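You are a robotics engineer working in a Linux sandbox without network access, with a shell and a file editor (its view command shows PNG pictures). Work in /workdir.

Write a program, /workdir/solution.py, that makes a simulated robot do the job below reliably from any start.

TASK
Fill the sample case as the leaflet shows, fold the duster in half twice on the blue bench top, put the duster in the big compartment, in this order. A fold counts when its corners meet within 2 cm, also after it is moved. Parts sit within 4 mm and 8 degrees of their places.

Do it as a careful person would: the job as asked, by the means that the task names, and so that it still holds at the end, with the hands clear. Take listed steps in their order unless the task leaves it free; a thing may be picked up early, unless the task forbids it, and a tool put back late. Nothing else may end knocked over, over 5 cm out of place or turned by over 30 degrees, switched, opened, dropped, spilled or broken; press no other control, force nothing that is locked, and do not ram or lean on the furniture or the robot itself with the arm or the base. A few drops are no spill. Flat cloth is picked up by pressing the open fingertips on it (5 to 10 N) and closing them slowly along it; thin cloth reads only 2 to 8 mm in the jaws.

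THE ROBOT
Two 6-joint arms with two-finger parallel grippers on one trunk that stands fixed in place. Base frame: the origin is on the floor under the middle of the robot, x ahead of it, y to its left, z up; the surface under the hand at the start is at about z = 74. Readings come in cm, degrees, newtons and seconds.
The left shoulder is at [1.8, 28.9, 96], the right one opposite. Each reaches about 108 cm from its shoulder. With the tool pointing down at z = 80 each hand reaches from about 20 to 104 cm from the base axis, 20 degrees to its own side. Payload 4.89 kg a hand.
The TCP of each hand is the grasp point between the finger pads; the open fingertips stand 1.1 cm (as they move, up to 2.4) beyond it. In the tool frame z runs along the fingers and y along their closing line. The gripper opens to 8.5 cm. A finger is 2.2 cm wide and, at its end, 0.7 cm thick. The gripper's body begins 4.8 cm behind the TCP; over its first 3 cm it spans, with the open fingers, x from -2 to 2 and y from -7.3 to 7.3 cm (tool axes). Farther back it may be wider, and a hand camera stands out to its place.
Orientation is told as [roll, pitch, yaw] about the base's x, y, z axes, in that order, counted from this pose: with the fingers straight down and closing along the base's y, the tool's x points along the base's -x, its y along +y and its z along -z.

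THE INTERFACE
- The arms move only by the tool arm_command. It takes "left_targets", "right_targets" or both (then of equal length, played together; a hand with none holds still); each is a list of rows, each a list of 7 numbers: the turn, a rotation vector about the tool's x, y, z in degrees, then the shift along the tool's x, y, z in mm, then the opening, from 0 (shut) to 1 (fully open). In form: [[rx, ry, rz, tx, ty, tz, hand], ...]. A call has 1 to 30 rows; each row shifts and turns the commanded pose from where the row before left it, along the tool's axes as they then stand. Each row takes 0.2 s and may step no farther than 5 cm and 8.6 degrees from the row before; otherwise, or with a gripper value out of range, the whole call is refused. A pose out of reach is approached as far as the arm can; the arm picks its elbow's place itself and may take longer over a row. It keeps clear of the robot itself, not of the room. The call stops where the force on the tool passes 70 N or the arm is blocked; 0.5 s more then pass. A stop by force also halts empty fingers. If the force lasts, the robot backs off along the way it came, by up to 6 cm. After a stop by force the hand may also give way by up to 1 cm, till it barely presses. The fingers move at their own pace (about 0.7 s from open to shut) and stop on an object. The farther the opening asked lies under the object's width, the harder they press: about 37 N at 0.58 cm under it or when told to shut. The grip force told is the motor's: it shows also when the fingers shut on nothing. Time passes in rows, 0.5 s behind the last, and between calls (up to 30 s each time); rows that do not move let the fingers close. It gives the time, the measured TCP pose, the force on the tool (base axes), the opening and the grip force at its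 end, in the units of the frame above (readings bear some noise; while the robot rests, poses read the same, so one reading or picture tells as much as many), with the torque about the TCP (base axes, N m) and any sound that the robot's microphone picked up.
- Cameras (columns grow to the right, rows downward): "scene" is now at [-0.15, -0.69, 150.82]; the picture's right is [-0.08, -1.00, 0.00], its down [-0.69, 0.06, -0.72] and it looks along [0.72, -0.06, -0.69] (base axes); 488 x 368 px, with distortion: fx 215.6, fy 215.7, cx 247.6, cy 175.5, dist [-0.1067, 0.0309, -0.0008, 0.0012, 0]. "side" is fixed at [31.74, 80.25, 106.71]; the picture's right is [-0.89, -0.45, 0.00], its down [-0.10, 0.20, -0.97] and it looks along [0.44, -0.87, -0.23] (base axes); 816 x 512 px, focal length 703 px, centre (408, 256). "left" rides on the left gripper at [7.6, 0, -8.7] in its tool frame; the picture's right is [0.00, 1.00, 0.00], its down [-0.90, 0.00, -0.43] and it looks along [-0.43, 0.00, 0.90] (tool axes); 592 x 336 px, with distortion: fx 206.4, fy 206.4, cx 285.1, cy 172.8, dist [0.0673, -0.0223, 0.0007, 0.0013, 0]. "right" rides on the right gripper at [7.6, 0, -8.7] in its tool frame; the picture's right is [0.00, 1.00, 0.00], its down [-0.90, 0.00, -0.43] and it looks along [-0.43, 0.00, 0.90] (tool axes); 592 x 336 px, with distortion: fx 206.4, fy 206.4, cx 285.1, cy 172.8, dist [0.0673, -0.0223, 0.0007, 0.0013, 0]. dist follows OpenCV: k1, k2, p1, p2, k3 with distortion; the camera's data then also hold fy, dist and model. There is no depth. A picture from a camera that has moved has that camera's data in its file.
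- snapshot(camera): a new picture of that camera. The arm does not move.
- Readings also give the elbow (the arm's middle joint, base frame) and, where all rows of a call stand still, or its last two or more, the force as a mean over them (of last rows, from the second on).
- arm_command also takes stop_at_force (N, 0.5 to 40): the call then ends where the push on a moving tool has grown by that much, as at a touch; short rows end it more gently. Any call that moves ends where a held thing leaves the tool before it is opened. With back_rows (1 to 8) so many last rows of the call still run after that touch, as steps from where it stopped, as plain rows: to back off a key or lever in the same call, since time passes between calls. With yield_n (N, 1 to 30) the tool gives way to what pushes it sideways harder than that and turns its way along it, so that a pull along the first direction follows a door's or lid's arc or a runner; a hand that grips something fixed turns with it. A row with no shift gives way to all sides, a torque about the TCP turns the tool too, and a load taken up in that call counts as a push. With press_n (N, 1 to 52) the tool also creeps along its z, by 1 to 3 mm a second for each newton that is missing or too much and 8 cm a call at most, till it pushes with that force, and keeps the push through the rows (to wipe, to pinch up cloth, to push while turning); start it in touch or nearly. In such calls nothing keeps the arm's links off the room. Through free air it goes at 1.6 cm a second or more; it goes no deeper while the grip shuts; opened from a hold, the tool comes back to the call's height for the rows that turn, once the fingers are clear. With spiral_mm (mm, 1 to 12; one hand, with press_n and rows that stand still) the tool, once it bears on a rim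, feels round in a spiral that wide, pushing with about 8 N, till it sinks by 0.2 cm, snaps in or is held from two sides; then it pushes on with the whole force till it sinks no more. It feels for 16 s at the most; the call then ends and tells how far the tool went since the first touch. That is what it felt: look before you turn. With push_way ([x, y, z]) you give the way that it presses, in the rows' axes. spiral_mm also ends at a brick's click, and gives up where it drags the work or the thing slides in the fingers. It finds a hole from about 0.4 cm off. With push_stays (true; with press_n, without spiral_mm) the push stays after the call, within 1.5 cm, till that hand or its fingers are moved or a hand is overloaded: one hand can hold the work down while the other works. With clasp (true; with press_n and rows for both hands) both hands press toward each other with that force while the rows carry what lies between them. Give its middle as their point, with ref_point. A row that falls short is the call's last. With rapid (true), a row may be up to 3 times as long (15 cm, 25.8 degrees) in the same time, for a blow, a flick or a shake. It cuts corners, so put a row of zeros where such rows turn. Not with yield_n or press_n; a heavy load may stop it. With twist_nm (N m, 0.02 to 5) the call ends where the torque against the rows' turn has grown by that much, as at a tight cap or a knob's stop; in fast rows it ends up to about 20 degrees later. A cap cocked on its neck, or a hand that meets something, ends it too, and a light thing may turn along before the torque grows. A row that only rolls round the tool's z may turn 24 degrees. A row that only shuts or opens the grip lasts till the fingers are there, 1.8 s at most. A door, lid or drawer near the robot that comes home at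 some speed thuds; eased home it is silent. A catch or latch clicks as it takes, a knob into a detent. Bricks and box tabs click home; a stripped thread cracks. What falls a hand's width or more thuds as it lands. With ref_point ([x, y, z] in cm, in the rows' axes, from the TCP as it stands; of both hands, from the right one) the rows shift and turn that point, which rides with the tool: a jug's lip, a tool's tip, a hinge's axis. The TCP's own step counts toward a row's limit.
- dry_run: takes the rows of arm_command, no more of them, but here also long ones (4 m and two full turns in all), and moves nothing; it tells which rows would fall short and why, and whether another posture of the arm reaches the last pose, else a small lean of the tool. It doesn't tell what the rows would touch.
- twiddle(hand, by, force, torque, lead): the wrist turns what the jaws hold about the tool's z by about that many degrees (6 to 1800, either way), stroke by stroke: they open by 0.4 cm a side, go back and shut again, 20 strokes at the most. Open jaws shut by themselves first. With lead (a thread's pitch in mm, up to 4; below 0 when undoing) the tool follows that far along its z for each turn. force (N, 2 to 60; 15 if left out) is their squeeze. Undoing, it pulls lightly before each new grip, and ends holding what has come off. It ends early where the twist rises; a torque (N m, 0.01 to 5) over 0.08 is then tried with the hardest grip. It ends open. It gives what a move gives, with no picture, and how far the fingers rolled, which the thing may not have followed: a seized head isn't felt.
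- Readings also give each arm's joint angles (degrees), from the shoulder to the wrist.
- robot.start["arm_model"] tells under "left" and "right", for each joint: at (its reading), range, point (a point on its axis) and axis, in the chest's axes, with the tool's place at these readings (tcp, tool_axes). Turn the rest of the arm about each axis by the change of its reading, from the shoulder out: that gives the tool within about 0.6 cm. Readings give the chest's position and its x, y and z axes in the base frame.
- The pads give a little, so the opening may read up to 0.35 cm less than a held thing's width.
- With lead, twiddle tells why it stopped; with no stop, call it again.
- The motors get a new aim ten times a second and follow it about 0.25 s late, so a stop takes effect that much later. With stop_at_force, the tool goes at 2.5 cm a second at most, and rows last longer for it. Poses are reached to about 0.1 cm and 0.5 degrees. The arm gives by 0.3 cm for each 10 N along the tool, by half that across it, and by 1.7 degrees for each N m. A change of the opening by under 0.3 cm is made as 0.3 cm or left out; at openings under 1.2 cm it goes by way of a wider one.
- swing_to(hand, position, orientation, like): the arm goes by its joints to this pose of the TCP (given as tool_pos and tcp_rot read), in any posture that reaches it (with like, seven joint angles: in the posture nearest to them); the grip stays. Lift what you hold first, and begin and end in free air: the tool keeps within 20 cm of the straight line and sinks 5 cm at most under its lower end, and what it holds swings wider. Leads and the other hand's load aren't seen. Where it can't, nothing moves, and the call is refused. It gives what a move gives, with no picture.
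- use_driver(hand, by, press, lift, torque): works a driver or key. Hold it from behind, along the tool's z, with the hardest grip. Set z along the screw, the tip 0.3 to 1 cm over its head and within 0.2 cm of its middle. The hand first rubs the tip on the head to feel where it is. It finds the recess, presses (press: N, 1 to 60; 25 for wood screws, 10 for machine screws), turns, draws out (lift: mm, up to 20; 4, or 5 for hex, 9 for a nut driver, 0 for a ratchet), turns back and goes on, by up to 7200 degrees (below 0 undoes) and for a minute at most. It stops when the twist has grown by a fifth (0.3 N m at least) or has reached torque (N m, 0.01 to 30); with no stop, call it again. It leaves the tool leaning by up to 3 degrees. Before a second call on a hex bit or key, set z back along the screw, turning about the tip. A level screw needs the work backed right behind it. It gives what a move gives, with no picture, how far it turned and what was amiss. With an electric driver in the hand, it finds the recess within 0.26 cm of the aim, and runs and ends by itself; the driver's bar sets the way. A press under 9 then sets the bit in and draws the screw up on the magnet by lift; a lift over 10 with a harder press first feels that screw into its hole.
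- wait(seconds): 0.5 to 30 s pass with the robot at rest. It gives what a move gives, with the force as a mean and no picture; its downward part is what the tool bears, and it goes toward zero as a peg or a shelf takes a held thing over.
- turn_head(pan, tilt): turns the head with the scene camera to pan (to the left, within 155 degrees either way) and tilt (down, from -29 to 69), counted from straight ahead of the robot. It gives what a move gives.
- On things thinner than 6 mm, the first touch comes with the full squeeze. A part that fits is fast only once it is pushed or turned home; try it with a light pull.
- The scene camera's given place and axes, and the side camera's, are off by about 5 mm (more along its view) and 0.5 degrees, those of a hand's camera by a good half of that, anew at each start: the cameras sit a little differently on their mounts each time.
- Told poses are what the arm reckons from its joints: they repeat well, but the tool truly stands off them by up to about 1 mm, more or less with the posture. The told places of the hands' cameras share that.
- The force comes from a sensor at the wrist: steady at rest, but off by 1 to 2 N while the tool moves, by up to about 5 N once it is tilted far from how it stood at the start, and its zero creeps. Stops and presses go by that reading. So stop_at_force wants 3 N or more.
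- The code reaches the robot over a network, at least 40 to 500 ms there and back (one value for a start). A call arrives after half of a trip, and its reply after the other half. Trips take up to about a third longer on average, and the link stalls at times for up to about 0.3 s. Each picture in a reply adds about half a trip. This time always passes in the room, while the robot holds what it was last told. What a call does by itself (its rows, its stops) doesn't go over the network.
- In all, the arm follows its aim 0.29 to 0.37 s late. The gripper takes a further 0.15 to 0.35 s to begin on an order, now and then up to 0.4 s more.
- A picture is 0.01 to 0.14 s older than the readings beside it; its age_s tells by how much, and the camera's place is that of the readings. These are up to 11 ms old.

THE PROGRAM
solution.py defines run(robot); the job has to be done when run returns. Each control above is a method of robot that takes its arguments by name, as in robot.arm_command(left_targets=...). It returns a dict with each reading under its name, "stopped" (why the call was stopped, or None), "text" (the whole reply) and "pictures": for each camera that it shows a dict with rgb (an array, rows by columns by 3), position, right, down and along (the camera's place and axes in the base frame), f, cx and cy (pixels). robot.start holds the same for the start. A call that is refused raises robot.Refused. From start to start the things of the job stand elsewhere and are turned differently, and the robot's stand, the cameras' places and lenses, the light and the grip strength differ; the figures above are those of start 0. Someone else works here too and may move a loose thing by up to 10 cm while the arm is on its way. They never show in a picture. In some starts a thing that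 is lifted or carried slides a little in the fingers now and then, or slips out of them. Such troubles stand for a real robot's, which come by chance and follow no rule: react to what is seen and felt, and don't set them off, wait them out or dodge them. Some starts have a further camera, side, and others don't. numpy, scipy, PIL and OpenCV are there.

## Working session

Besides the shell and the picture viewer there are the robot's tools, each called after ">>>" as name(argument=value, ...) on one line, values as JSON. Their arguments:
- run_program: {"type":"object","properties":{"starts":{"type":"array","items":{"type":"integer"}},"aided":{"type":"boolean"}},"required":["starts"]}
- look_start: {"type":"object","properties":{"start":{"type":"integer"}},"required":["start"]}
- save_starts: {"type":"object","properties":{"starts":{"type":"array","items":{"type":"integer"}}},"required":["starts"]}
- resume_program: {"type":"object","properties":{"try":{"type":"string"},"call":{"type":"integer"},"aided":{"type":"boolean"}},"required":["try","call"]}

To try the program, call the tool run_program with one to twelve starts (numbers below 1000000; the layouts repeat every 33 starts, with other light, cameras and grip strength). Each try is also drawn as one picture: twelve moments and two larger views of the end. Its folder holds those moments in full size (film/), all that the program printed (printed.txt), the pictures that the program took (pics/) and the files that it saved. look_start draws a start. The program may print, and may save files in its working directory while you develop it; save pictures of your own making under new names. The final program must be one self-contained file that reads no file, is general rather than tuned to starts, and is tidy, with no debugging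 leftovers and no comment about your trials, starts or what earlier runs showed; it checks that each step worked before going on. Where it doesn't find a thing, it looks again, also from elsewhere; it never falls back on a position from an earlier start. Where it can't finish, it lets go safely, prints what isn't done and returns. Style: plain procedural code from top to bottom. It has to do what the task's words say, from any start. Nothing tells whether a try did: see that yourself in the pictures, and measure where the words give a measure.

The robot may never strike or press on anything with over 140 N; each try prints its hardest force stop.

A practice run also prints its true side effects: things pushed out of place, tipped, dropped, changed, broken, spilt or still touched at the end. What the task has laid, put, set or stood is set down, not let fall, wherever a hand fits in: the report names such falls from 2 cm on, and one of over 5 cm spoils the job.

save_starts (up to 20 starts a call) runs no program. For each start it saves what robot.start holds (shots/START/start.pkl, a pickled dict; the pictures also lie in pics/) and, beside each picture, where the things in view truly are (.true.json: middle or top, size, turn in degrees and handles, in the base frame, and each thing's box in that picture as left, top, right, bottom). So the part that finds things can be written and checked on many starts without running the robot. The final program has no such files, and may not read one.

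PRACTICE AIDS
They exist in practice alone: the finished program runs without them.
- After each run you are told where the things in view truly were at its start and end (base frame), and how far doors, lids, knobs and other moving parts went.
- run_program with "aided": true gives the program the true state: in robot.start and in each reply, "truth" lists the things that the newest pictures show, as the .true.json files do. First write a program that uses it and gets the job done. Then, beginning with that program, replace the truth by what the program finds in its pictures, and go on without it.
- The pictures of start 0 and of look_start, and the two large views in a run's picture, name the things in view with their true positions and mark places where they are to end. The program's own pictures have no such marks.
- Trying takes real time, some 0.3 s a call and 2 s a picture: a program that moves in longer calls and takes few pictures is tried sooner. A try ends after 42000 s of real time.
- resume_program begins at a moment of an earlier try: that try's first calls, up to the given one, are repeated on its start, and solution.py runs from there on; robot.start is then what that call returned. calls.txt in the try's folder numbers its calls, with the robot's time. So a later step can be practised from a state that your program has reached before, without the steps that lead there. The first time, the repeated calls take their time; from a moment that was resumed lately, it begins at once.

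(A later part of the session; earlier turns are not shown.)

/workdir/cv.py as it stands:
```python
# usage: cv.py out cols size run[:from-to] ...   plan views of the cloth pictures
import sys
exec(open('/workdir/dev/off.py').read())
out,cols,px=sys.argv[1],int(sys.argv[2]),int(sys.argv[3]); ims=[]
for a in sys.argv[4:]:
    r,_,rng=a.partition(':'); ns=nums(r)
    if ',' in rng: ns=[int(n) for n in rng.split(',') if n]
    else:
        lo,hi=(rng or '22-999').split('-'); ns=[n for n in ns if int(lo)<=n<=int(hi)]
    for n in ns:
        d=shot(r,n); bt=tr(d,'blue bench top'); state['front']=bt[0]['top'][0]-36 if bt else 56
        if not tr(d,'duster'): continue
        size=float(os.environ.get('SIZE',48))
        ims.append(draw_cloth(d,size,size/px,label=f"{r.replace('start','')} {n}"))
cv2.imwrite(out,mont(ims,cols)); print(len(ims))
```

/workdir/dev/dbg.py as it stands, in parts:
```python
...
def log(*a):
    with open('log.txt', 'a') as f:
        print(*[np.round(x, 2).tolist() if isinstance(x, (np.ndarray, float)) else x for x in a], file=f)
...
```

>>> run_program(starts=[2,4,6,7,8,9,10,16,17,18,20,25], aided=true)

```text
start 2: the program ran to its end; ended at 422 s after 175 calls; force stops 0; side effects: sc cloth on the floor; picture: runs/013_start2/film.png
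truly, at the start (base frame, cm): sample case middle [87.3, -7.3, 75.1], turned 86.0 degrees; neon sample middle [102.3, -33.7, 74.8], turned -157.0 degrees; neon sample middle [91.8, -44.4, 74.8], turned 137.0 degrees; neon sample middle [71.9, -55.5, 74.8], turned 111.0 degrees; neon sample middle [71.1, -45.5, 74.8], turned 117.0 degrees; neon sample middle [91.0, -29.2, 74.8], turned 125.0 degrees; neon sample middle [80.5, -53.0, 74.8], turned 9.0 degrees; neon sample middle [82.9, -40.4, 74.8], turned -3.0 degrees; neon sample middle [68.9, -40.0, 74.8], turned -103.0 degrees; remote middle [87.6, -53.2, 74.8], turned 86.0 degrees; battery pack middle [81.1, -31.3, 75.1], turned -103.0 degrees; duster middle [81.3, 24.0, 75.8], its own corners [[74.3, 30.8, 76.3], [80.1, 27.3, 74.1], [90.6, 23.6, 74.5], [74.4, 30.2, 74.9]], 21% lying open; blue bench top top [99.0, 0.0, 74.0], turned -90.0 degrees; big compartment top [93.0, -11.7, 74.5], turned 86.0 degrees
truly, at the end (base frame, cm): sample case middle [87.3, -7.3, 75.1], turned 86.0 degrees; neon sample middle [102.3, -33.7, 74.8], turned -157.0 degrees; neon sample middle [91.8, -44.4, 74.8], turned 137.0 degrees; neon sample middle [71.9, -55.5, 74.8], turned 111.0 degrees; neon sample middle [71.1, -45.5, 74.8], turned 117.0 degrees; neon sample middle [91.0, -29.2, 74.8], turned 125.0 degrees; neon sample middle [80.5, -53.0, 74.8], turned 9.0 degrees; neon sample middle [82.9, -40.4, 74.8], turned -3.0 degrees; neon sample middle [68.9, -40.0, 74.8], turned -103.0 degrees; remote middle [87.6, -53.2, 74.8], turned 86.0 degrees; battery pack middle [81.1, -31.3, 75.1], turned -103.0 degrees; duster middle [66.4, 28.4, 0.6], its own corners [[58.3, 10.5, 0.1], [69.0, 24.2, 0.3], [68.5, 45.2, 0.3],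 [51.9, 35.5, 0.1]], 61% lying open; blue bench top top [99.0, 0.0, 74.0], turned -90.0 degrees; big compartment top [93.0, -11.7, 74.5], turned 86.0 degrees

start 4: the program ran to its end; ended at 414 s after 219 calls; force stops 0; side effects: sc cloth is still touched; picture: runs/013_start4/film.png
truly, at the start (base frame, cm): sample case middle [79.9, 1.5, 75.1], turned 82.0 degrees; neon sample middle [79.0, -20.0, 74.8], turned -79.0 degrees; neon sample middle [65.3, -30.4, 74.8], turned -87.0 degrees; neon sample middle [72.6, -25.0, 74.8], turned 96.0 degrees; neon sample middle [77.4, -42.8, 74.8], turned -88.0 degrees; neon sample middle [64.5, -39.6, 74.8], turned -57.0 degrees; neon sample middle [73.6, -33.4, 74.8], turned 157.0 degrees; neon sample middle [95.9, -20.1, 74.8], turned 42.0 degrees; neon sample middle [63.5, -23.4, 74.8], turned 179.0 degrees; remote middle [86.8, -33.4, 74.8], turned -107.0 degrees; battery pack middle [103.0, -29.0, 75.1], turned -63.0 degrees; duster middle [77.2, 32.3, 75.7], its own corners [[69.1, 39.5, 75.6], [76.3, 36.0, 74.1], [87.4, 28.3, 74.6], [77.7, 42.0, 74.1]], 27% lying open; blue bench top top [94.0, 10.0, 74.0], turned -90.0 degrees; big compartment top [85.3, -3.3, 74.5], turned 82.0 degrees
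truly, at the end (base frame, cm): sample case middle [79.9, 1.5, 75.1], turned 82.0 degrees; neon sample middle [79.0, -20.0, 74.8], turned -79.0 degrees; neon sample middle [65.3, -30.4, 74.8], turned -87.0 degrees; neon sample middle [72.6, -25.0, 74.8], turned 96.0 degrees; neon sample middle [77.4, -42.8, 74.8], turned -88.0 degrees; neon sample middle [64.5, -39.6, 74.8], turned -57.0 degrees; neon sample middle [73.6, -33.4, 74.8], turned 157.0 degrees; neon sample middle [95.9, -20.1, 74.8], turned 42.0 degrees; neon sample middle [63.5, -23.4, 74.8], turned 179.0 degrees; remote middle [86.8, -33.4, 74.8], turned -107.0 degrees; battery pack middle [103.0, -29.0, 75.1], turned -63.0 degrees; duster middle [70.2, 36.1, 76.0], its own corners [[77.5, 49.8, 75.4], [55.0, 36.0, 78.6], [74.2, 23.2, 85.2], [77.1, 30.2, 75.5]], 47% lying open; blue bench top top [94.0, 10.0, 74.0], turned -90.0 degrees; big compartment top [85.3, -3.3, 74.5], turned 82.0 degrees; leaflet middle [113.1, 0.3, 87.3], turned -84.0 degrees

start 6: the program ran to its end; ended at 422 s after 214 calls; force stops 0; side effects: sc cloth on the floor; ws found was pushed out of place; ws found is still touched; picture: runs/013_start6/film.png
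truly, at the start (base frame, cm): sample case middle [79.7, 0.2, 75.1], turned -98.0 degrees; neon sample middle [70.3, -44.2, 74.8], turned -16.0 degrees; neon sample middle [88.5, -40.1, 74.8], turned -172.0 degrees; neon sample middle [67.4, -20.3, 74.8], turned -95.0 degrees; neon sample middle [74.8, -28.1, 74.8], turned -2.0 degrees; neon sample middle [62.9, -40.2, 74.8], turned -39.0 degrees; neon sample middle [61.9, -27.8, 74.8], turned 156.0 degrees; neon sample middle [88.8, -25.1, 74.8], turned 128.0 degrees; neon sample middle [67.7, -31.2, 74.8], turned 163.0 degrees; remote middle [77.8, -42.4, 74.8], turned -135.0 degrees; battery pack middle [98.5, -20.8, 75.1], turned -133.0 degrees; duster middle [84.2, 28.3, 76.4], its own corners [[79.2, 38.2, 75.2], [83.5, 30.0, 74.1], [92.1, 28.2, 74.1], [80.4, 35.7, 76.0]], 20% lying open; blue bench top top [94.0, 10.0, 74.0], turned -90.0 degrees; big compartment top [74.3, 5.0, 74.5], turned -98.0 degrees
truly, at the end (base frame, cm): sample case middle [79.7, 0.2, 75.1], turned -98.0 degrees; neon sample middle [70.3, -44.2, 74.8], turned -16.0 degrees; neon sample middle [88.5, -40.1, 74.8], turned -172.0 degrees; neon sample middle [67.4, -20.3, 74.8], turned -95.0 degrees; neon sample middle [74.8, -28.1, 74.8], turned -2.0 degrees; neon sample middle [62.9, -40.2, 74.8], turned -39.0 degrees; neon sample middle [61.9, -27.8, 74.8], turned 156.0 degrees; neon sample middle [88.8, -25.1, 74.8], turned 128.0 degrees; neon sample middle [67.7, -31.2, 74.8], turned 163.0 degrees; remote middle [77.8, -42.4, 74.8], turned -135.0 degrees; battery pack middle [98.5, -20.8, 75.1], turned -133.0 degrees; duster middle [59.0, 38.3, 1.0], its own corners [[61.2, 24.2, 0.1], [65.2, 24.2, 0.1], [62.7, 53.2, 0.1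], [66.5, 49.9, 1.1]], 37% lying open; blue bench top top [94.0, 10.0, 74.0], turned -90.0 degrees; big compartment top [74.3, 5.0, 74.5], turned -98.0 degrees; found tray middle [57.9, 29.5, 114.7], turned 0.0 degrees

start 7: the program ran to its end; ended at 421 s after 171 calls; force stops 4, the hardest at 88 N; side effects: sc cloth on the floor; ws found was pushed out of place; picture: runs/013_start7/film.png
truly, at the start (base frame, cm): sample case middle [80.0, -8.9, 75.1], turned 107.0 degrees; neon sample middle [96.4, -42.1, 74.8], turned -30.0 degrees; neon sample middle [62.4, -32.9, 74.8], turned 162.0 degrees; neon sample middle [88.6, -55.9, 74.8], turned 107.0 degrees; neon sample middle [70.6, -40.1, 74.8], turned -109.0 degrees; neon sample middle [79.6, -45.7, 74.8], turned -98.0 degrees; neon sample middle [89.6, -41.1, 74.8], turned -164.0 degrees; neon sample middle [78.7, -52.9, 74.8], turned 11.0 degrees; neon sample middle [68.1, -55.3, 74.8], turned -171.0 degrees; remote middle [81.8, -35.6, 74.8], turned -4.0 degrees; battery pack middle [69.9, -46.4, 75.1], turned -44.0 degrees; duster middle [81.5, 26.0, 75.7], its own corners [[75.8, 35.0, 76.0], [80.5, 27.7, 74.1], [90.8, 21.4, 74.7], [82.2, 34.7, 74.1]], 24% lying open; blue bench top top [94.0, 0.0, 74.0], turned -90.0 degrees; big compartment top [86.9, -11.0, 74.5], turned 107.0 degrees
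truly, at the end (base frame, cm): sample case middle [80.0, -8.9, 75.1], turned 107.0 degrees; neon sample middle [96.4, -42.1, 74.8], turned -30.0 degrees; neon sample middle [62.4, -32.9, 74.8], turned 162.0 degrees; neon sample middle [88.6, -55.9, 74.8], turned 107.0 degrees; neon sample middle [70.6, -40.1, 74.8], turned -109.0 degrees; neon sample middle [79.6, -45.7, 74.8], turned -98.0 degrees; neon sample middle [89.6, -41.1, 74.8], turned -164.0 degrees; neon sample middle [78.7, -52.9, 74.8], turned 11.0 degrees; neon sample middle [68.1, -55.3, 74.8], turned -171.0 degrees; remote middle [81.8, -35.6, 74.8], turned -4.0 degrees; battery pack middle [69.9, -46.4, 75.1], turned -44.0 degrees; duster middle [58.2, 31.5, 1.4], its own corners [[51.4, 45.7, 0.6], [63.3, 21.3, 0.1], [61.2, 15.5, 2.0], [60.1, 43.8, 0.5]], 28% lying open; blue bench top top [94.0, 0.0, 74.0], turned -90.0 degrees; big compartment top [86.9, -11.0, 74.5], turned 107.0 degrees

start 8: the program ran to its end; ended at 401 s after 206 calls; force stops 0; side effects: sc cloth is still touched; picture: runs/013_start8/film.png
truly, at the start (base frame, cm): sample case middle [79.2, -2.4, 75.1], turned 7.0 degrees; neon sample middle [71.1, -49.6, 74.8], turned -83.0 degrees; neon sample middle [67.8, -36.2, 74.8], turned 76.0 degrees; neon sample middle [68.9, -26.3, 74.8], turned -85.0 degrees; neon sample middle [84.6, -30.9, 74.8], turned 6.0 degrees; neon sample middle [72.0, -41.1, 74.8], turned -102.0 degrees; neon sample middle [92.9, -46.0, 74.8], turned -71.0 degrees; neon sample middle [83.0, -42.5, 74.8], turned 57.0 degrees; neon sample middle [77.6, -32.8, 74.8], turned -113.0 degrees; remote middle [92.5, -25.5, 74.8], turned 105.0 degrees; battery pack middle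 [83.9, -50.3, 75.1], turned 43.0 degrees; duster middle [79.2, 26.8, 75.8], its own corners [[70.8, 33.6, 75.2], [78.2, 31.3, 74.1], [86.0, 28.4, 74.1], [72.0, 32.1, 75.5]], 19% lying open; blue bench top top [94.0, 5.0, 74.0], turned -90.0 degrees; big compartment top [76.0, -8.9, 74.5], turned 7.0 degrees
truly, at the end (base frame, cm): sample case middle [79.2, -2.4, 75.1], turned 7.0 degrees; neon sample middle [71.1, -49.6, 74.8], turned -83.0 degrees; neon sample middle [67.8, -36.2, 74.8], turned 76.0 degrees; neon sample middle [68.9, -26.3, 74.8], turned -85.0 degrees; neon sample middle [84.6, -30.9, 74.8], turned 6.0 degrees; neon sample middle [72.0, -41.1, 74.8], turned -102.0 degrees; neon sample middle [92.9, -46.0, 74.8], turned -71.0 degrees; neon sample middle [83.0, -42.5, 74.8], turned 57.0 degrees; neon sample middle [77.6, -32.8, 74.8], turned -113.0 degrees; remote middle [92.5, -25.5, 74.8], turned 105.0 degrees; battery pack middle [83.9, -50.3, 75.1], turned 43.0 degrees; duster middle [72.5, 37.4, 74.9], its own corners [[76.5, 20.7, 82.3], [55.7, 35.9, 75.4], [76.5, 56.3, 74.8], [65.6, 41.9, 74.1]], 60% lying open; blue bench top top [94.0, 5.0, 74.0], turned -90.0 degrees; big compartment top [76.0, -8.9, 74.5], turned 7.0 degrees

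start 9: the program ran to its end; ended at 421 s after 230 calls; force stops 0; side effects: sc cloth is still touched; picture: runs/013_start9/film.png
truly, at the start (base frame, cm): sample case middle [82.2, 0.7, 75.1], turned -91.0 degrees; neon sample middle [75.7, -24.8, 74.8], turned 7.0 degrees; neon sample middle [66.3, -45.3, 74.8], turned 176.0 degrees; neon sample middle [75.2, -40.6, 74.8], turned -144.0 degrees; neon sample middle [61.9, -50.4, 74.8], turned 179.0 degrees; neon sample middle [80.1, -49.2, 74.8], turned 79.0 degrees; neon sample middle [65.2, -24.2, 74.8], turned 57.0 degrees; neon sample middle [94.0, -47.8, 74.8], turned 108.0 degrees; neon sample middle [67.5, -32.6, 74.8], turned -106.0 degrees; remote middle [96.4, -31.5, 74.8], turned 67.0 degrees; battery pack middle [88.5, -19.8, 75.1], turned -175.0 degrees; duster middle [82.9, 25.2, 75.7], its own corners [[76.9, 32.6, 76.3], [81.6, 28.3, 74.1], [95.3, 20.2, 74.1], [80.9, 33.0, 76.2]], 27% lying open; blue bench top top [94.0, 5.0, 74.0], turned -90.0 degrees; big compartment top [76.2, 4.8, 74.5], turned -91.0 degrees
truly, at the end (base frame, cm): sample case middle [82.2, 0.7, 75.1], turned -91.0 degrees; neon sample middle [75.7, -24.8, 74.8], turned 7.0 degrees; neon sample middle [66.3, -45.3, 74.8], turned 176.0 degrees; neon sample middle [75.2, -40.6, 74.8], turned -144.0 degrees; neon sample middle [61.9, -50.4, 74.8], turned 179.0 degrees; neon sample middle [80.1, -49.2, 74.8], turned 79.0 degrees; neon sample middle [65.2, -24.2, 74.8], turned 57.0 degrees; neon sample middle [94.0, -47.8, 74.8], turned 108.0 degrees; neon sample middle [67.5, -32.6, 74.8], turned -106.0 degrees; remote middle [96.4, -31.5, 74.8], turned 67.0 degrees; battery pack middle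 [88.5, -19.8, 75.1], turned -175.0 degrees; duster middle [68.6, 34.2, 74.0], its own corners [[83.5, 23.7, 74.3], [80.0, 44.3, 76.4], [55.4, 48.5, 71.3], [56.5, 19.6, 72.2]], 80% lying open; blue bench top top [94.0, 5.0, 74.0], turned -90.0 degrees; big compartment top [76.2, 4.8, 74.5], turned -91.0 degrees

start 10: the program ran to its end; ended at 421 s after 208 calls; force stops 0; side effects: sc cloth is still touched; picture: runs/013_start10/film.png
truly, at the start (base frame, cm): sample case middle [86.1, -5.6, 75.1], turned -87.0 degrees; neon sample middle [81.1, -37.0, 74.8], turned 3.0 degrees; neon sample middle [74.5, -29.3, 74.8], turned 143.0 degrees; neon sample middle [105.0, -43.7, 74.8], turned 102.0 degrees; neon sample middle [80.2, -46.9, 74.8], turned 172.0 degrees; neon sample middle [96.2, -49.7, 74.8], turned -110.0 degrees; neon sample middle [86.3, -38.8, 74.8], turned -169.0 degrees; neon sample middle [86.7, -26.7, 74.8], turned -49.0 degrees; neon sample middle [68.8, -43.1, 74.8], turned -159.0 degrees; remote middle [96.3, -30.4, 74.8], turned -8.0 degrees; battery pack middle [88.8, -55.8, 75.1], turned 116.0 degrees; duster middle [87.9, 20.2, 75.7], its own corners [[81.9, 27.6, 76.3], [86.6, 23.4, 74.1], [100.3, 15.3, 74.1], [85.9, 28.0, 76.2]], 27% lying open; blue bench top top [99.0, 0.0, 74.0], turned -90.0 degrees; big compartment top [80.0, -1.9, 74.5], turned -87.0 degrees
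truly, at the end (base frame, cm): sample case middle [86.1, -5.6, 75.1], turned -87.0 degrees; neon sample middle [81.1, -37.0, 74.8], turned 3.0 degrees; neon sample middle [74.5, -29.3, 74.8], turned 143.0 degrees; neon sample middle [105.0, -43.7, 74.8], turned 102.0 degrees; neon sample middle [80.2, -46.9, 74.8], turned 172.0 degrees; neon sample middle [96.2, -49.7, 74.8], turned -110.0 degrees; neon sample middle [86.3, -38.8, 74.8], turned -169.0 degrees; neon sample middle [86.7, -26.7, 74.8], turned -49.0 degrees; neon sample middle [68.8, -43.1, 74.8], turned -159.0 degrees; remote middle [96.3, -30.4, 74.8], turned -8.0 degrees; battery pack middle [88.8, -55.8, 75.1], turned 116.0 degrees; duster middle [75.4, 28.8, 75.3], its own corners [[86.5, 17.4, 81.9], [62.6, 14.4, 74.1], [61.8, 43.9, 73.1], [86.7, 41.6, 82.2]], 80% lying open; blue bench top top [99.0, 0.0, 74.0], turned -90.0 degrees; big compartment top [80.0, -1.9, 74.5], turned -87.0 degrees

start 16: the program ran to its end; ended at 423 s after 229 calls; force stops 0; side effects: none; picture: runs/013_start16/film.png
truly, at the start (base frame, cm): sample case middle [82.3, -21.3, 75.1], turned 87.0 degrees; neon sample middle [80.1, -47.1, 74.8], turned -72.0 degrees; neon sample middle [65.8, -50.7, 74.8], turned -97.0 degrees; neon sample middle [95.7, -53.1, 74.8], turned 79.0 degrees; neon sample middle [79.6, -53.6, 74.8], turned -59.0 degrees; neon sample middle [78.7, -60.6, 74.8], turned 93.0 degrees; neon sample middle [96.3, -62.5, 74.8], turned 142.0 degrees; neon sample middle [84.9, -40.9, 74.8], turned -108.0 degrees; neon sample middle [70.6, -42.5, 74.8], turned -71.0 degrees; remote middle [97.2, -44.3, 74.8], turned -87.0 degrees; battery pack middle [65.8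, -60.6, 75.1], turned -128.0 degrees; duster middle [79.3, 15.8, 75.9], its own corners [[72.5, 21.6, 76.4], [78.9, 19.2, 74.1], [88.8, 15.8, 74.1], [75.2, 18.8, 77.0]], 20% lying open; blue bench top top [94.0, -10.0, 74.0], turned -90.0 degrees; big compartment top [88.1, -25.6, 74.5], turned 87.0 degrees
truly, at the end (base frame, cm): sample case middle [82.3, -21.3, 75.1], turned 87.0 degrees; neon sample middle [80.1, -47.1, 74.8], turned -72.0 degrees; neon sample middle [65.8, -50.7, 74.8], turned -97.0 degrees; neon sample middle [95.7, -53.1, 74.8], turned 79.0 degrees; neon sample middle [79.6, -53.6, 74.8], turned -59.0 degrees; neon sample middle [78.7, -60.6, 74.8], turned 93.0 degrees; neon sample middle [96.3, -62.5, 74.8], turned 142.0 degrees; neon sample middle [84.9, -40.9, 74.8], turned -108.0 degrees; neon sample middle [70.6, -42.5, 74.8], turned -71.0 degrees; remote middle [97.2, -44.3, 74.8], turned -87.0 degrees; battery pack middle [65.8, -60.6, 75.1], turned -128.0 degrees; duster middle [69.7, 13.6, 74.1], its own corners [[80.4, 27.8, 76.9], [55.8, 28.1, 72.7], [55.5, -0.7, 73.0], [81.3, 0.2, 77.3]], 87% lying open; blue bench top top [94.0, -10.0, 74.0], turned -90.0 degrees; big compartment top [88.1, -25.6, 74.5], turned 87.0 degrees; leaflet middle [114.0, -29.4, 87.3], turned -91.0 degrees; neon gull middle [64.2, 88.5, 74.8], turned -91.0 degrees

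start 17: the program ran to its end; ended at 420 s after 215 calls; force stops 0; side effects: sc cloth is still touched; picture: runs/013_start17/film.png
truly, at the start (base frame, cm): sample case middle [82.2, -0.5, 75.1], turned 93.0 degrees; neon sample middle [92.5, -24.3, 74.8], turned -58.0 degrees; neon sample middle [70.3, -45.9, 74.8], turned -56.0 degrees; neon sample middle [71.4, -27.9, 74.8], turned -47.0 degrees; neon sample middle [78.9, -31.1, 74.8], turned -171.0 degrees; neon sample middle [69.0, -19.3, 74.8], turned -107.0 degrees; neon sample middle [85.9, -46.0, 74.8], turned 88.0 degrees; neon sample middle [80.9, -40.6, 74.8], turned -88.0 degrees; neon sample middle [82.6, -22.3, 74.8], turned 125.0 degrees; remote middle [93.4, -34.2, 74.8], turned -55.0 degrees; battery pack middle [103.0, -20.1, 75.1], turned -51.0 degrees; duster middle [88.6, 32.0, 75.8], its own corners [[80.0, 37.7, 74.8], [88.0, 36.0, 74.1], [99.7, 33.8, 74.4], [81.5, 37.3, 75.5]], 21% lying open; blue bench top top [99.0, 10.0, 74.0], turned -90.0 degrees; big compartment top [88.4, -4.2, 74.5], turned 93.0 degrees
truly, at the end (base frame, cm): sample case middle [82.2, -0.5, 75.1], turned 93.0 degrees; neon sample middle [92.5, -24.3, 74.8], turned -58.0 degrees; neon sample middle [70.3, -45.9, 74.8], turned -56.0 degrees; neon sample middle [71.4, -27.9, 74.8], turned -47.0 degrees; neon sample middle [78.9, -31.1, 74.8], turned -171.0 degrees; neon sample middle [69.0, -19.3, 74.8], turned -107.0 degrees; neon sample middle [85.9, -46.0, 74.8], turned 88.0 degrees; neon sample middle [80.9, -40.6, 74.8], turned -88.0 degrees; neon sample middle [82.6, -22.3, 74.8], turned 125.0 degrees; remote middle [93.4, -34.2, 74.8], turned -55.0 degrees; battery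 pack middle [103.0, -20.1, 75.1], turned -51.0 degrees; duster middle [73.7, 28.7, 76.5], its own corners [[73.1, 22.8, 74.2], [60.6, 27.5, 70.8], [67.7, 37.1, 74.1], [74.5, 25.9, 77.8]], 29% lying open; blue bench top top [99.0, 10.0, 74.0], turned -90.0 degrees; big compartment top [88.4, -4.2, 74.5], turned 93.0 degrees

start 18: the program ran to its end; ended at 424 s after 208 calls; force stops 0; side effects: none; picture: runs/013_start18/film.png
truly, at the start (base frame, cm): sample case middle [80.9, -7.4, 75.1], turned -93.0 degrees; neon sample middle [80.9, -34.5, 74.8], turned -97.0 degrees; neon sample middle [69.0, -33.2, 74.8], turned 55.0 degrees; neon sample middle [65.9, -27.6, 74.8], turned -93.0 degrees; neon sample middle [78.3, -31.0, 74.8], turned 94.0 degrees; neon sample middle [73.8, -46.2, 74.8], turned -62.0 degrees; neon sample middle [73.6, -40.3, 74.8], turned -81.0 degrees; neon sample middle [83.5, -38.9, 74.8], turned 90.0 degrees; neon sample middle [63.9, -40.5, 74.8], turned 68.0 degrees; remote middle [104.7, -37.0, 74.8], turned -145.0 degrees; battery pack middle [88.8, -31.2, 75.1], turned -161.0 degrees; duster middle [81.7, 28.1, 76.2], its own corners [[76.3, 36.5, 76.5], [82.4, 32.1, 74.1], [92.0, 23.4, 74.1], [79.5, 34.5, 77.9]], 21% lying open; blue bench top top [94.0, 5.0, 74.0], turned -90.0 degrees; big compartment top [75.1, -3.1, 74.5], turned -93.0 degrees
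truly, at the end (base frame, cm): sample case middle [80.9, -7.4, 75.1], turned -93.0 degrees; neon sample middle [80.9, -34.5, 74.8], turned -97.0 degrees; neon sample middle [69.0, -33.2, 74.8], turned 55.0 degrees; neon sample middle [65.9, -27.6, 74.8], turned -93.0 degrees; neon sample middle [78.3, -31.0, 74.8], turned 94.0 degrees; neon sample middle [73.8, -46.2, 74.8], turned -62.0 degrees; neon sample middle [73.6, -40.3, 74.8], turned -81.0 degrees; neon sample middle [83.5, -38.9, 74.8], turned 90.0 degrees; neon sample middle [63.9, -40.5, 74.8], turned 68.0 degrees; remote middle [104.7, -37.0, 74.8], turned -145.0 degrees; battery pack middle [88.8, -31.2, 75.1], turned -161.0 degrees; duster middle [69.2, 27.3, 74.1], its own corners [[84.2, 38.5, 75.5], [83.9, 17.2, 74.1], [57.4, 25.7, 72.2], [57.0, 41.1, 71.4]], 76% lying open; blue bench top top [94.0, 5.0, 74.0], turned -90.0 degrees; big compartment top [75.1, -3.1, 74.5], turned -93.0 degrees

start 20: the program ran to its end; ended at 421 s after 206 calls; force stops 0; side effects: sc cloth is still touched; picture: runs/013_start20/film.png
truly, at the start (base frame, cm): sample case middle [80.4, -29.0, 75.1], turned -89.0 degrees; neon sample middle [88.8, -74.4, 74.8], turned -93.0 degrees; neon sample middle [66.7, -76.5, 74.8], turned -91.0 degrees; neon sample middle [77.1, -62.3, 74.8], turned 44.0 degrees; neon sample middle [68.5, -63.1, 74.8], turned 54.0 degrees; neon sample middle [66.8, -47.3, 74.8], turned -72.0 degrees; neon sample middle [85.5, -66.6, 74.8], turned 23.0 degrees; neon sample middle [76.7, -54.7, 74.8], turned -86.0 degrees; neon sample middle [62.2, -61.8, 74.8], turned 1.0 degrees; remote middle [95.6, -52.9, 74.8], turned -114.0 degrees; battery pack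 middle [99.0, -61.4, 75.1], turned 155.0 degrees; duster middle [76.4, 4.1, 75.7], its own corners [[69.4, 11.2, 75.6], [75.1, 6.9, 74.1], [87.8, 3.4, 74.6], [71.8, 8.8, 76.1]], 21% lying open; blue bench top top [94.0, -20.0, 74.0], turned -90.0 degrees; big compartment top [74.3, -25.1, 74.5], turned -89.0 degrees
truly, at the end (base frame, cm): sample case middle [80.4, -29.0, 75.1], turned -89.0 degrees; neon sample middle [88.8, -74.4, 74.8], turned -93.0 degrees; neon sample middle [66.7, -76.5, 74.8], turned -91.0 degrees; neon sample middle [77.1, -62.3, 74.8], turned 44.0 degrees; neon sample middle [68.5, -63.1, 74.8], turned 54.0 degrees; neon sample middle [66.8, -47.3, 74.8], turned -72.0 degrees; neon sample middle [85.5, -66.6, 74.8], turned 23.0 degrees; neon sample middle [76.7, -54.7, 74.8], turned -86.0 degrees; neon sample middle [62.2, -61.8, 74.8], turned 1.0 degrees; remote middle [95.6, -52.9, 74.8], turned -114.0 degrees; battery pack middle [99.0, -61.4, 75.1], turned 155.0 degrees; duster middle [72.8, -0.5, 75.3], its own corners [[60.7, 7.6, 74.1], [55.7, -5.1, 75.3], [74.9, 2.1, 74.7], [89.0, 4.4, 75.8]], 53% lying open; blue bench top top [94.0, -20.0, 74.0], turned -90.0 degrees; big compartment top [74.3, -25.1, 74.5], turned -89.0 degrees

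start 25: the program ran to its end; ended at 420 s after 204 calls; force stops 0; side effects: sc cloth is still touched; picture: runs/013_start25/film.png
truly, at the start (base frame, cm): sample case middle [81.0, -5.0, 75.1], turned 175.0 degrees; neon sample middle [98.3, -43.0, 74.8], turned 1.0 degrees; neon sample middle [71.9, -38.7, 74.8], turned 144.0 degrees; neon sample middle [95.6, -29.3, 74.8], turned -159.0 degrees; neon sample middle [104.1, -17.4, 74.8], turned -157.0 degrees; neon sample middle [67.3, -49.8, 74.8], turned 131.0 degrees; neon sample middle [82.2, -39.6, 74.8], turned -107.0 degrees; neon sample middle [91.7, -41.3, 74.8], turned -177.0 degrees; neon sample middle [76.4, -54.7, 74.8], turned 16.0 degrees; remote middle [84.1, -31.0, 74.8], turned 51.0 degrees; battery pack middle [87.6, -49.3, 75.1], turned -6.0 degrees; duster middle [91.8, 30.0, 76.0], its own corners [[83.3, 36.5, 75.4], [91.4, 33.7, 74.1], [101.4, 31.6, 74.1], [86.4, 36.6, 74.8]], 20% lying open; blue bench top top [99.0, 5.0, 74.0], turned -90.0 degrees; big compartment top [85.5, 0.6, 74.5], turned 175.0 degrees
truly, at the end (base frame, cm): sample case middle [81.0, -5.0, 75.1], turned 175.0 degrees; neon sample middle [98.3, -43.0, 74.8], turned 1.0 degrees; neon sample middle [71.9, -38.7, 74.8], turned 144.0 degrees; neon sample middle [95.6, -29.3, 74.8], turned -159.0 degrees; neon sample middle [104.1, -17.4, 74.8], turned -157.0 degrees; neon sample middle [67.3, -49.8, 74.8], turned 131.0 degrees; neon sample middle [82.2, -39.6, 74.8], turned -107.0 degrees; neon sample middle [91.7, -41.3, 74.8], turned -177.0 degrees; neon sample middle [76.4, -54.7, 74.8], turned 16.0 degrees; remote middle [84.1, -31.0, 74.8], turned 51.0 degrees; battery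 pack middle [87.6, -49.3, 75.1], turned -6.0 degrees; duster middle [73.2, 27.9, 74.7], its own corners [[72.4, 46.2, 74.1], [62.6, 31.4, 76.0], [61.7, 14.0, 74.3], [89.5, 22.4, 74.1]], 64% lying open; blue bench top top [99.0, 5.0, 74.0], turned -90.0 degrees; big compartment top [85.5, 0.6, 74.5], turned 175.0 degrees
```

```bash
cd /workdir && cat > tl.py <<'EOF'
import sys,re
for r in sys.argv[1:]:
    out=[]
    for l in open(f'runs/{r}/log.txt'):
        w=l.split()
        if l.startswith('zone'): out.append('[%s %s front %s %s]'%(w[1],w[2],w[3],l[l.index('{'):].strip()))
        elif l.startswith('== attempt'): out.append('\n  A%s/%s'%(w[2],w[3]))
        elif l.startswith('== box'): out.append('box'+re.findall(r'\[.*?\]',l)[1].replace(' ','')+w[-1])
        elif l.startswith('=='): out.append(' '.join(w[1:]))
        elif w[0] in('pinched','taken'): out.append(w[0][0]+w[1]+'('+','.join(re.findall(r'gap ([\d.]+)',l))+')')
        elif w[0]=='side': out.append('side' if w[1]=='True' else '')
        elif w[0]=='brought': out.append(''.join('!' for g in re.findall(r'gap ([\d.]+)',l) if float(g)<0.04))
        elif w[0]=='look': out.append('L'+w[1][1:])
        elif w[0]=='excess': out.append('e%.1f'%float(w[-1]))
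        elif w[0]=='tail': out.append('d%.1f'%float(w[-1]))
        elif w[0]=='edge': out.append('edge'+''.join(w[1:]))
        elif w[0]=='below' and w[1][0]!='#': out.append('below')
        elif w[0]=='slid': out.append('slid')
        elif w[0]=='released': out.append('R'+w[1][1:])
        elif w[0]=='taut': out.append('taut%.1f/%.1f'%(float(w[1]),float(w[3])))
        elif w[0]=='stopped:': out.append('STOP '+' '.join(w[4:14]))
    print(r,' '.join(o for o in out if o))
EOF
python tl.py $(ls runs | grep ^013)
```

```text
013_start10 [left 9.76 front 62.95 {'taut': 0}] L25 
  A0/0 box[20.77,14.51]0.72 p#28(0.32) e-1.9 e3.7 e-1.1 e3.9 e0.1 d3.6 t#48(0.2) e0.0 R55 d5.1 t#59(0.2) e2.6 e1.6 e0.6 R70 spread True L74 
  A1/0 box[29.41,24.8]0.92 L76 edge[60.77,28.76,0.53]28.28 slid L81 edge[60.89,28.97,-0.03]27.33 slid L86 edge[61.68,28.76,-0.11]28.83 slid L91 edge[61.93,28.55,1.09]28.6 slid L96 edge[61.85,28.6,2.41]27.92 slid fold 0 False L102 
  A2/0 box[29.9,13.09]0.89 p#105(0.24) side e8.3 e4.3 e-0.6 d3.0 t#117(0.2) e1.9 e1.7 e0.1 R128 d3.5 t#132(0.16) e3.5 e1.9 e0.1 R143 spread True L147 
  A3/0 box[30.02,23.52]0.92 L149 edge[61.19,29.93,1.58]28.36 slid L154 edge[61.78,28.44,-0.11]28.88 slid L159 edge[61.59,29.13,-0.87]28.68 slid L164 edge[62.03,28.59,0.39]28.82 slid L169 edge[62.25,28.58,1.36]29.03 slid fold 0 False L175 
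  A4/0 box[30.06,10.42]0.95 p#178(0.36) side e10.1 e-0.3 d3.2 t#188(0.16) e0.8 e-0.5 R197 d3.4 t#201(0.2) e4.6 e1.6
013_start16 [left -6.07 front 58.0 {'taut': 1}] L23 
  A0/0 box[17.9,12.92]0.74 p#26(0.21) side e7.7 e2.4 e-0.4 d3.0 t#38(0.21) e4.4 e2.0 e0.6 R49 d4.7 t#53(0.21) taut25.3/20.7 e1.9 e1.9 e1.3 e0.2 R67 spread True L71 
  A1/0 box[29.56,25.71]0.94 L73 edge[56.19,15.34,-1.04]28.31 slid L78 edge[57.12,12.7,-1.7]29.16 slid L83 edge[57.53,12.89,1.28]29.37 slid L88 edge[57.46,12.79,0.06]29.01 slid L93 edge[57.51,13.22,-0.48]28.91 slid fold 0 False L99 
  A2/0 box[29.64,10.44]0.96 p#102(0.81) side e7.5 e0.9 e0.6 d-0.7 spread False R115 L118 
  A3/0 box[17.12,16.17]0.76 p#121(0.27) e4.8 e2.0 e0.9 e-0.1 d3.3 t#135(0.21) e-0.5 R142 d3.1 t#146(0.21) taut25.9/21.5 e2.3 e1.8 e1.1 e0.3 R160 spread True L164 
  A4/0 box[29.59,29.06]0.93 L166 edge[55.86,11.64,0.83]28.37 slid L171 edge[56.37,13.68,-2.43]28.5 slid L176 edgeNone fold 0 False L179 
  A5/0 box[29.64,25.09]0.93 L181 edgeNone fold 0 False L184 
  A6/0 p#187(0.24) side e10.7 e1.7 e-0.0 d3.4 t#199(0.21) e4.9 e0.9 e-0.4 R210 d3.2 t#214(0.21) taut26.1/21.3 e2.5 e1.9 e1.5 e0.2 R228 spread True
013_start17 [left 14.69 front 63.0 {'taut': 0}] L25 
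  A0/0 box[20.18,12.26]0.71 STOP 2 (left hand): the held thing left the tool p#28(0.0) R31 spread False L34 
  A1/0 box[22.22,11.47]0.74 p#37(0.16) side R40 spread False L43 
  A2/0 box[21.86,12.07]0.73 p#46(0.44) side e7.4 e-1.0 e2.9 e-0.9 e2.9 e-1.3 e3.2 e-1.4 e3.3 e-1.5 spread False R82 L85 
  A3/0 box[18.05,15.61]0.64 p#88(0.21) side e7.9 e3.5 e0.1 d3.5 t#100(0.21) e0.2 R107 d4.9 t#111(0.21) e4.0 e1.1 e0.3 R122 spread True L126 
  A4/0 box[29.08,26.25]0.86 L128 edge[62.72,32.49,7.8]29.49 slid L133 edgeNone fold 0 False L136 
  A5/0 box[28.78,24.0]0.86 p#139(0.21) side e10.1 e0.8 d3.8 t#149(0.29) e-6.4 e3.4 e-1.3 e3.4 e-1.4 e3.3 e-1.4 e3.2 e-1.4 e3.3 spread False R185 L189 
  A6/0 box[31.2,12.6]0.72 p#192(0.16) R195 spread False L198 
  A7/0 box[30.86,13.25]0.7 p#201(0.16) R204 spread False L207 
  A8/0 box[30.71,13.39]0.7 p#210(0.29) e4.4
013_start18 [left 7.84 front 58.1 {'taut': 1}] L25 
  A0/0 box[16.85,14.64]0.74 p#28(0.48) e2.5 e1.0 e0.1 d3.5 t#40(0.24) e-2.0 e1.6 e0.4 R53 d3.5 t#57(0.36) taut22.4/21.1 e1.9 e1.6 e0.3 R69 spread True L73 
  A1/0 box[29.54,25.49]0.92 L75 edge[56.16,28.93,-1.61]28.66 slid L80 edge[56.13,26.49,-1.05]27.39 slid L85 edge[56.42,26.39,0.03]27.32 slid L90 edge[57.15,27.41,-1.02]28.62 slid L95 edge[57.65,26.74,-0.52]29.01 slid fold 0 False L101 
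  A2/0 box[29.49,13.9]0.95 p#104(1.12) side e10.4 e0.6 d3.7 t#114(0.28) e0.3 R121 d4.4 t#125(0.2) taut20.4/20.1 e3.6 e1.3 e-0.9 e2.0 e0.6 R143 spread True L147 
  A3/0 box[28.58,28.46]0.83 L149 edge[58.21,25.85,11.85]28.9 slid L154 edge[56.15,26.17,0.84]27.11 slid L159 edgeNone fold 0 False L162 
  A4/0 box[27.67,23.6]0.82 p#165(0.28) side e9.4 e1.0 e-0.4 d2.9 t#177(0.2) e-0.9 e1.6 e0.3 R190 d5.0 t#194(0.32) taut20.2/20.2 e2.7 e1.6 e0.7 R206 spread True
013_start2 [left 8.24 front 63.1 {'taut': 0}] L25 
  A0/0 box[19.67,11.83]0.73 p#28(0.27) side e4.2 e1.6 e0.8 d4.3 t#40(0.27) e-0.4 R47 d3.1 t#51(0.27) e3.0 e-0.7 R60 spread True L64 
  A1/0 box[27.98,27.95]0.53 p#67(0.31) side e3.8 e3.8 e1.5 e-0.8 d2.8 t#81(0.27) e-8.2 e1.6 e0.3 R94 d5.9 t#98(0.47) e-13.4 e0.6 R109 spread True L113 L116 L119 L122 L125 L128 
  A2/0 box[21.8,15.6]0.93 spread False L131 L134 L137 L140 L143 
  A3/0 box[21.78,15.76]0.93 spread False L146 L149 L152 L155 L158 
  A4/0 box[21.9,15.71]0.92 spread False L161 L164 L167 L170 L173 
  A5/0 box[21.72,15.72]0.93 spread False
013_start20 [left -14.06 front 58.05 {'taut': 0}] L23 
  A0/0 box[19.89,12.25]0.7 p#26(0.21) e6.4 e2.3 e1.4 e-1.2 e2.2 e1.1 e-1.1 e2.4 e0.1 d3.2 t#54(0.21) e4.2 e1.6 e0.5 R65 d4.1 t#69(0.21) e1.5 e1.2 e1.0 e0.6 R82 spread True L86 
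  A1/0 box[29.71,22.59]0.92 L88 edge[57.18,4.16,-0.91]29.08 slid L93 edge[57.12,5.12,-0.11]29.03 slid L98 edge[57.16,4.99,0.47]29.08 slid L103 edge[57.53,5.09,-0.62]29.1 slid L108 edge[57.89,5.36,-0.55]28.87 slid fold 0 False L114 
  A2/0 box[29.76,4.32]0.98 p#117(0.28) side e7.0 e1.1 e2.2 e1.0 e-0.3 d3.2 t#133(0.17) e-2.4 e2.7 e-0.3 R146 d3.2 t#150(0.21) e2.8 e1.7 e1.4 e0.4 R163 spread True L167 
  A3/0 box[29.52,28.92]0.95 L169 edge[55.77,4.69,-0.45]28.64 slid L174 edge[55.93,4.97,-0.27]27.61 slid L179 edge[69.05,19.22,-86.39]26.35 slid L184 edgeNone fold 0 False L187 
  A4/0 box[29.21,28.35]0.71 p#190(0.24) side e9.5 e1.2 e1.8 e0.9 e-0.7 d2.8 t#206(0.21)
013_start25 [left 12.67 front 63.0 {'taut': 1}] L25 
  A0/0 box[19.09,13.09]0.69 p#28(0.4) e-7.0 e2.1 e0.7 d3.1 t#42(0.2) e-2.2 e2.3 e0.9 e-0.8 R57 d3.7 t#61(0.32) taut24.4/21.4 e4.1 e0.8 R71 spread True L75 
  A1/0 box[29.33,27.43]0.95 L77 edge[75.24,47.61,-90.8]27.73 slid L82 edge[66.99,34.84,-25.5]26.06 slid L87 edgeNone fold 0 False L90 
  A2/0 box[28.38,28.21]0.65 p#93(0.24) side e9.8 e1.3 e1.1 e1.1 e0.2 d3.6 t#109(0.16) e-0.2 R116 d4.8 t#120(0.2) taut20.5/20.1 e4.5 e0.2 R130 spread True L134 
  A3/0 box[28.63,25.12]0.81 p#137(0.2) side e10.3 e1.9 e0.7 d4.0 t#149(0.16) e3.7 e2.3 e-0.8 R160 d3.2 t#164(0.2) taut25.8/20.9 e5.2 e-0.4 R174 spread True L178 
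  A4/0 box[29.65,29.52]0.97 L180 edge[61.14,32.04,-0.57]29.34 slid L185 edge[60.13,31.59,1.94]27.63 slid L190 edge[60.24,31.82,3.03]26.42 slid L195 edge[73.66,44.75,-87.44]27.81 slid L200 edgeNone fold 0 False L203 
  A5/0 box[28.66,28.44]0.66
013_start4 [left 18.14 front 58.0 {'taut': 1}] L25 
  A0/0 box[19.58,14.01]0.81 p#28(0.53) e5.0 e0.5 d4.0 t#38(0.2) e-5.3 e2.0 e0.8 e0.2 R53 d4.1 t#57(0.23) taut19.8/20.0 e4.4 e0.5 R67 spread True L71 
  A1/0 box[27.68,24.61]0.82 p#74(0.23) side e9.0 e2.9 e0.5 d3.9 t#86(0.2) e2.0 e0.8 e0.1 R97 d3.7 t#101(0.2) taut20.6/20.6 e3.8 e1.8 e-0.4 R113 spread True L117 
  A2/0 box[26.4,26.27]0.89 L119 edge[57.05,37.18,4.65]26.76 slid L124 edgeNone fold 0 False L127 
  A3/0 box[25.73,23.47]0.9 p#130(0.99) side e8.0 e0.1 d-9.5 spread False R141 L144 
  A4/0 box[18.36,14.24]0.75 p#147(0.26) e9.8 e-0.6 d2.8 t#157(0.33) e1.3 e0.8 e0.2 R168 d4.2 t#172(4.92) ! spread False R179 L182 
  A5/0 box[19.63,16.48]0.71 p#185(0.2) side e11.9 e2.3 e1.7 e0.9 e0.2 d3.3 t#201(0.36) e1.5 e1.5 e1.3 e0.5 R214 d3.9 t#218(0.2)
013_start6 [left 16.93 front 58.05 {'taut': 0}] L25 
  A0/0 box[20.95,11.7]0.7 p#28(0.36) e2.3 e0.8 d4.2 t#38(0.2) e0.0 R45 d3.5 t#49(0.2) e2.8 e2.3 e0.5 R60 spread True L64 
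  A1/0 box[29.69,28.93]0.9 L66 edge[57.33,34.57,5.47]28.96 slid L71 edge[56.37,36.02,0.06]28.08 slid L76 edge[56.68,36.55,-0.78]27.84 slid L81 edge[57.57,35.45,-0.02]28.67 slid L86 edge[57.65,36.01,-0.18]28.9 slid fold 0 False L92 
  A2/0 box[29.27,14.9]0.96 p#95(0.24) side e10.1 e2.1 e2.1 e1.4 e-0.5 d3.0 t#111(0.2) e1.4 e-0.2 R120 d3.5 t#124(0.2) e1.8 e2.2 e0.9 e0.5 R137 spread True L141 
  A3/0 box[29.62,28.9]0.93 L143 edge[56.51,34.14,-1.51]29.5 slid L148 edge[56.8,36.3,-0.78]29.18 slid L153 edge[56.66,36.29,-0.76]28.89 slid L158 edge[56.94,36.28,-2.06]28.7 slid L163 edge[57.87,36.02,0.28]29.71 slid fold 0 False L169 L172 
  A4/0 box[21.24,5.16]0.88 STOP 2 (right hand): the held thing left the tool p#175(0.0) R178 spread False L181 
  A5/0 box[21.36,7.2]0.9 p#184(0.29) side e-19.9 e-10.4 e-10.2 e-10.4 e-10.2 e-10.4 e-10.1
013_start7 [left 9.87 front 58.0 {'taut': 1}] L25 
  A0/0 box[18.77,15.06]0.74 p#28(0.28) e-0.1 d3.5 t#36(0.2) e-5.7 e1.8 e1.9 e1.9 e0.6 R53 d4.2 t#57(0.2) taut24.0/20.7 e3.8 e2.1 e-1.1 e2.5 e-0.3 R75 spread True L79 
  A1/0 box[29.41,26.05]0.88 L81 edge[69.29,18.98,80.73]28.51 slid L86 edge[61.85,26.38,18.48]26.71 slid L91 edgeNone fold 0 False L94 L97 
  A2/0 box[21.48,6.72]0.9 STOP 2 (right hand): the held thing left the tool p#100(0.0) R103 spread False L106 
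  A3/0 box[21.36,8.4]0.89 p#109(0.28) STOP 14 (right hand): the held thing left the tool ! spread False L115 
  A4/0 box[20.32,12.82]0.98 p#118(0.28) side e-9.0 e1.1 e-0.3 d2.8 t#132(4.12) STOP 8 (right hand): the force on the tool passed its spread False ! STOP 2 (right hand): the force on the tool passed its STOP 2 (left hand): the force on the tool passed its R138 L142 
  A5/0 box[19.36,13.72]0.84 p#145(0.28) side e-9.3 e1.1 e-0.4 d2.6 t#159(3.77) STOP 8 (right hand): the force on the tool passed its spread False STOP 3 (left hand): the held thing left the tool ! STOP 2 (right hand): the held thing left the tool R165 L169
013_start8 [left 15.8 front 58.0 {'taut': 0}] L25 
  A0/0 box[20.06,11.6]0.69 p#28(0.35) e-5.2 e4.3 e1.5 e-0.4 d3.1 t#44(0.16) e-4.6 e1.2 e0.3 R57 d3.5 t#61(4.86) ! spread False R68 L71 
  A1/0 box[19.37,15.28]0.74 p#74(0.35) e9.9 e1.1 e-0.7 d2.8 t#86(0.19) e-10.7 e-1.7 e-1.2 e-1.1 e-1.1 e-1.6 e-1.5 e-1.0 e-1.0 e-1.2 spread False R132 L136 
  A2/0 box[39.98,16.36]0.72 p#139(0.26) side e9.2 e3.2 e1.2 e0.2 d3.7 t#153(0.19) e-0.4 R160 d4.4 t#164(0.19) e4.5 e0.1 R173 spread True L177 
  A3/0 box[29.79,24.56]0.8 p#180(0.19) side e9.6 e0.8 e-0.5 d3.0 t#192(0.16) e3.8 e2.3 e-0.7 R203 d2.9
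013_start9 [left 15.34 front 58.0 {'taut': 1}] L25 
  A0/0 box[20.81,14.5]0.72 p#28(0.31) e-5.2 e3.0 e1.2 e-0.3 d3.4 t#44(0.19) e-3.5 e2.3 e0.8 e-0.4 R59 d4.0 t#63(0.19) taut21.8/20.9 e1.9 e1.8 e1.4 e0.9 e0.3 R79 spread True L83 
  A1/0 box[29.11,28.75]0.93 L85 edge[55.87,34.67,1.12]27.91 slid L90 edge[69.7,47.44,-91.14]27.85 slid L95 edgeNone fold 0 False L98 
  A2/0 box[28.74,28.73]0.66 p#101(0.24) side e8.1 e2.5 e2.0 e0.1 d3.6 t#115(0.19) e-6.0 e1.4 e1.3 e0.3 R130 d4.6 t#134(0.29) taut24.3/20.2 e1.2 e0.2 R144 spread True L148 
  A3/0 box[29.02,26.54]0.79 L150 edge[60.43,30.05,22.36]28.92 slid L155 edge[56.16,33.67,2.45]27.73 slid L160 edge[56.41,34.56,1.01]27.91 slid L165 edge[57.05,34.47,0.94]28.79 slid L170 edge[57.48,34.42,0.3]28.85 slid fold 0 False L176 
  A4/0 box[28.92,14.52]0.65 p#179(0.19) e9.8 e1.5 e1.2 e0.9 e0.2 d3.7 t#195(0.17) e0.7 R202 d4.4 t#206(0.24) taut20.1/20.0 e3.5 e1.3 e0.3 R218 spread True L222 
  A5/0 box[29.0,28.36]0.87 L224 edge[56.39,35.55,2.85]29.24 slid L229 edge[55.66,33.62,2.9]27.36
```

```bash
cd /workdir && sed -i "s/^    d=.*cam.*XXXX//" dev/off.py && SIZE=50 python cv.py tmp/a.png 5 310 013_start10:74,147 013_start16:71,164 013_start17:126, 013_start18:73,147 013_start2:64, 013_start20:86,167 013_start25:75,134,178 013_start4:71,117 013_start6:64,141 013_start7:79, 013_start8:177, 013_start9:83,148,222
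```

```text
22
```

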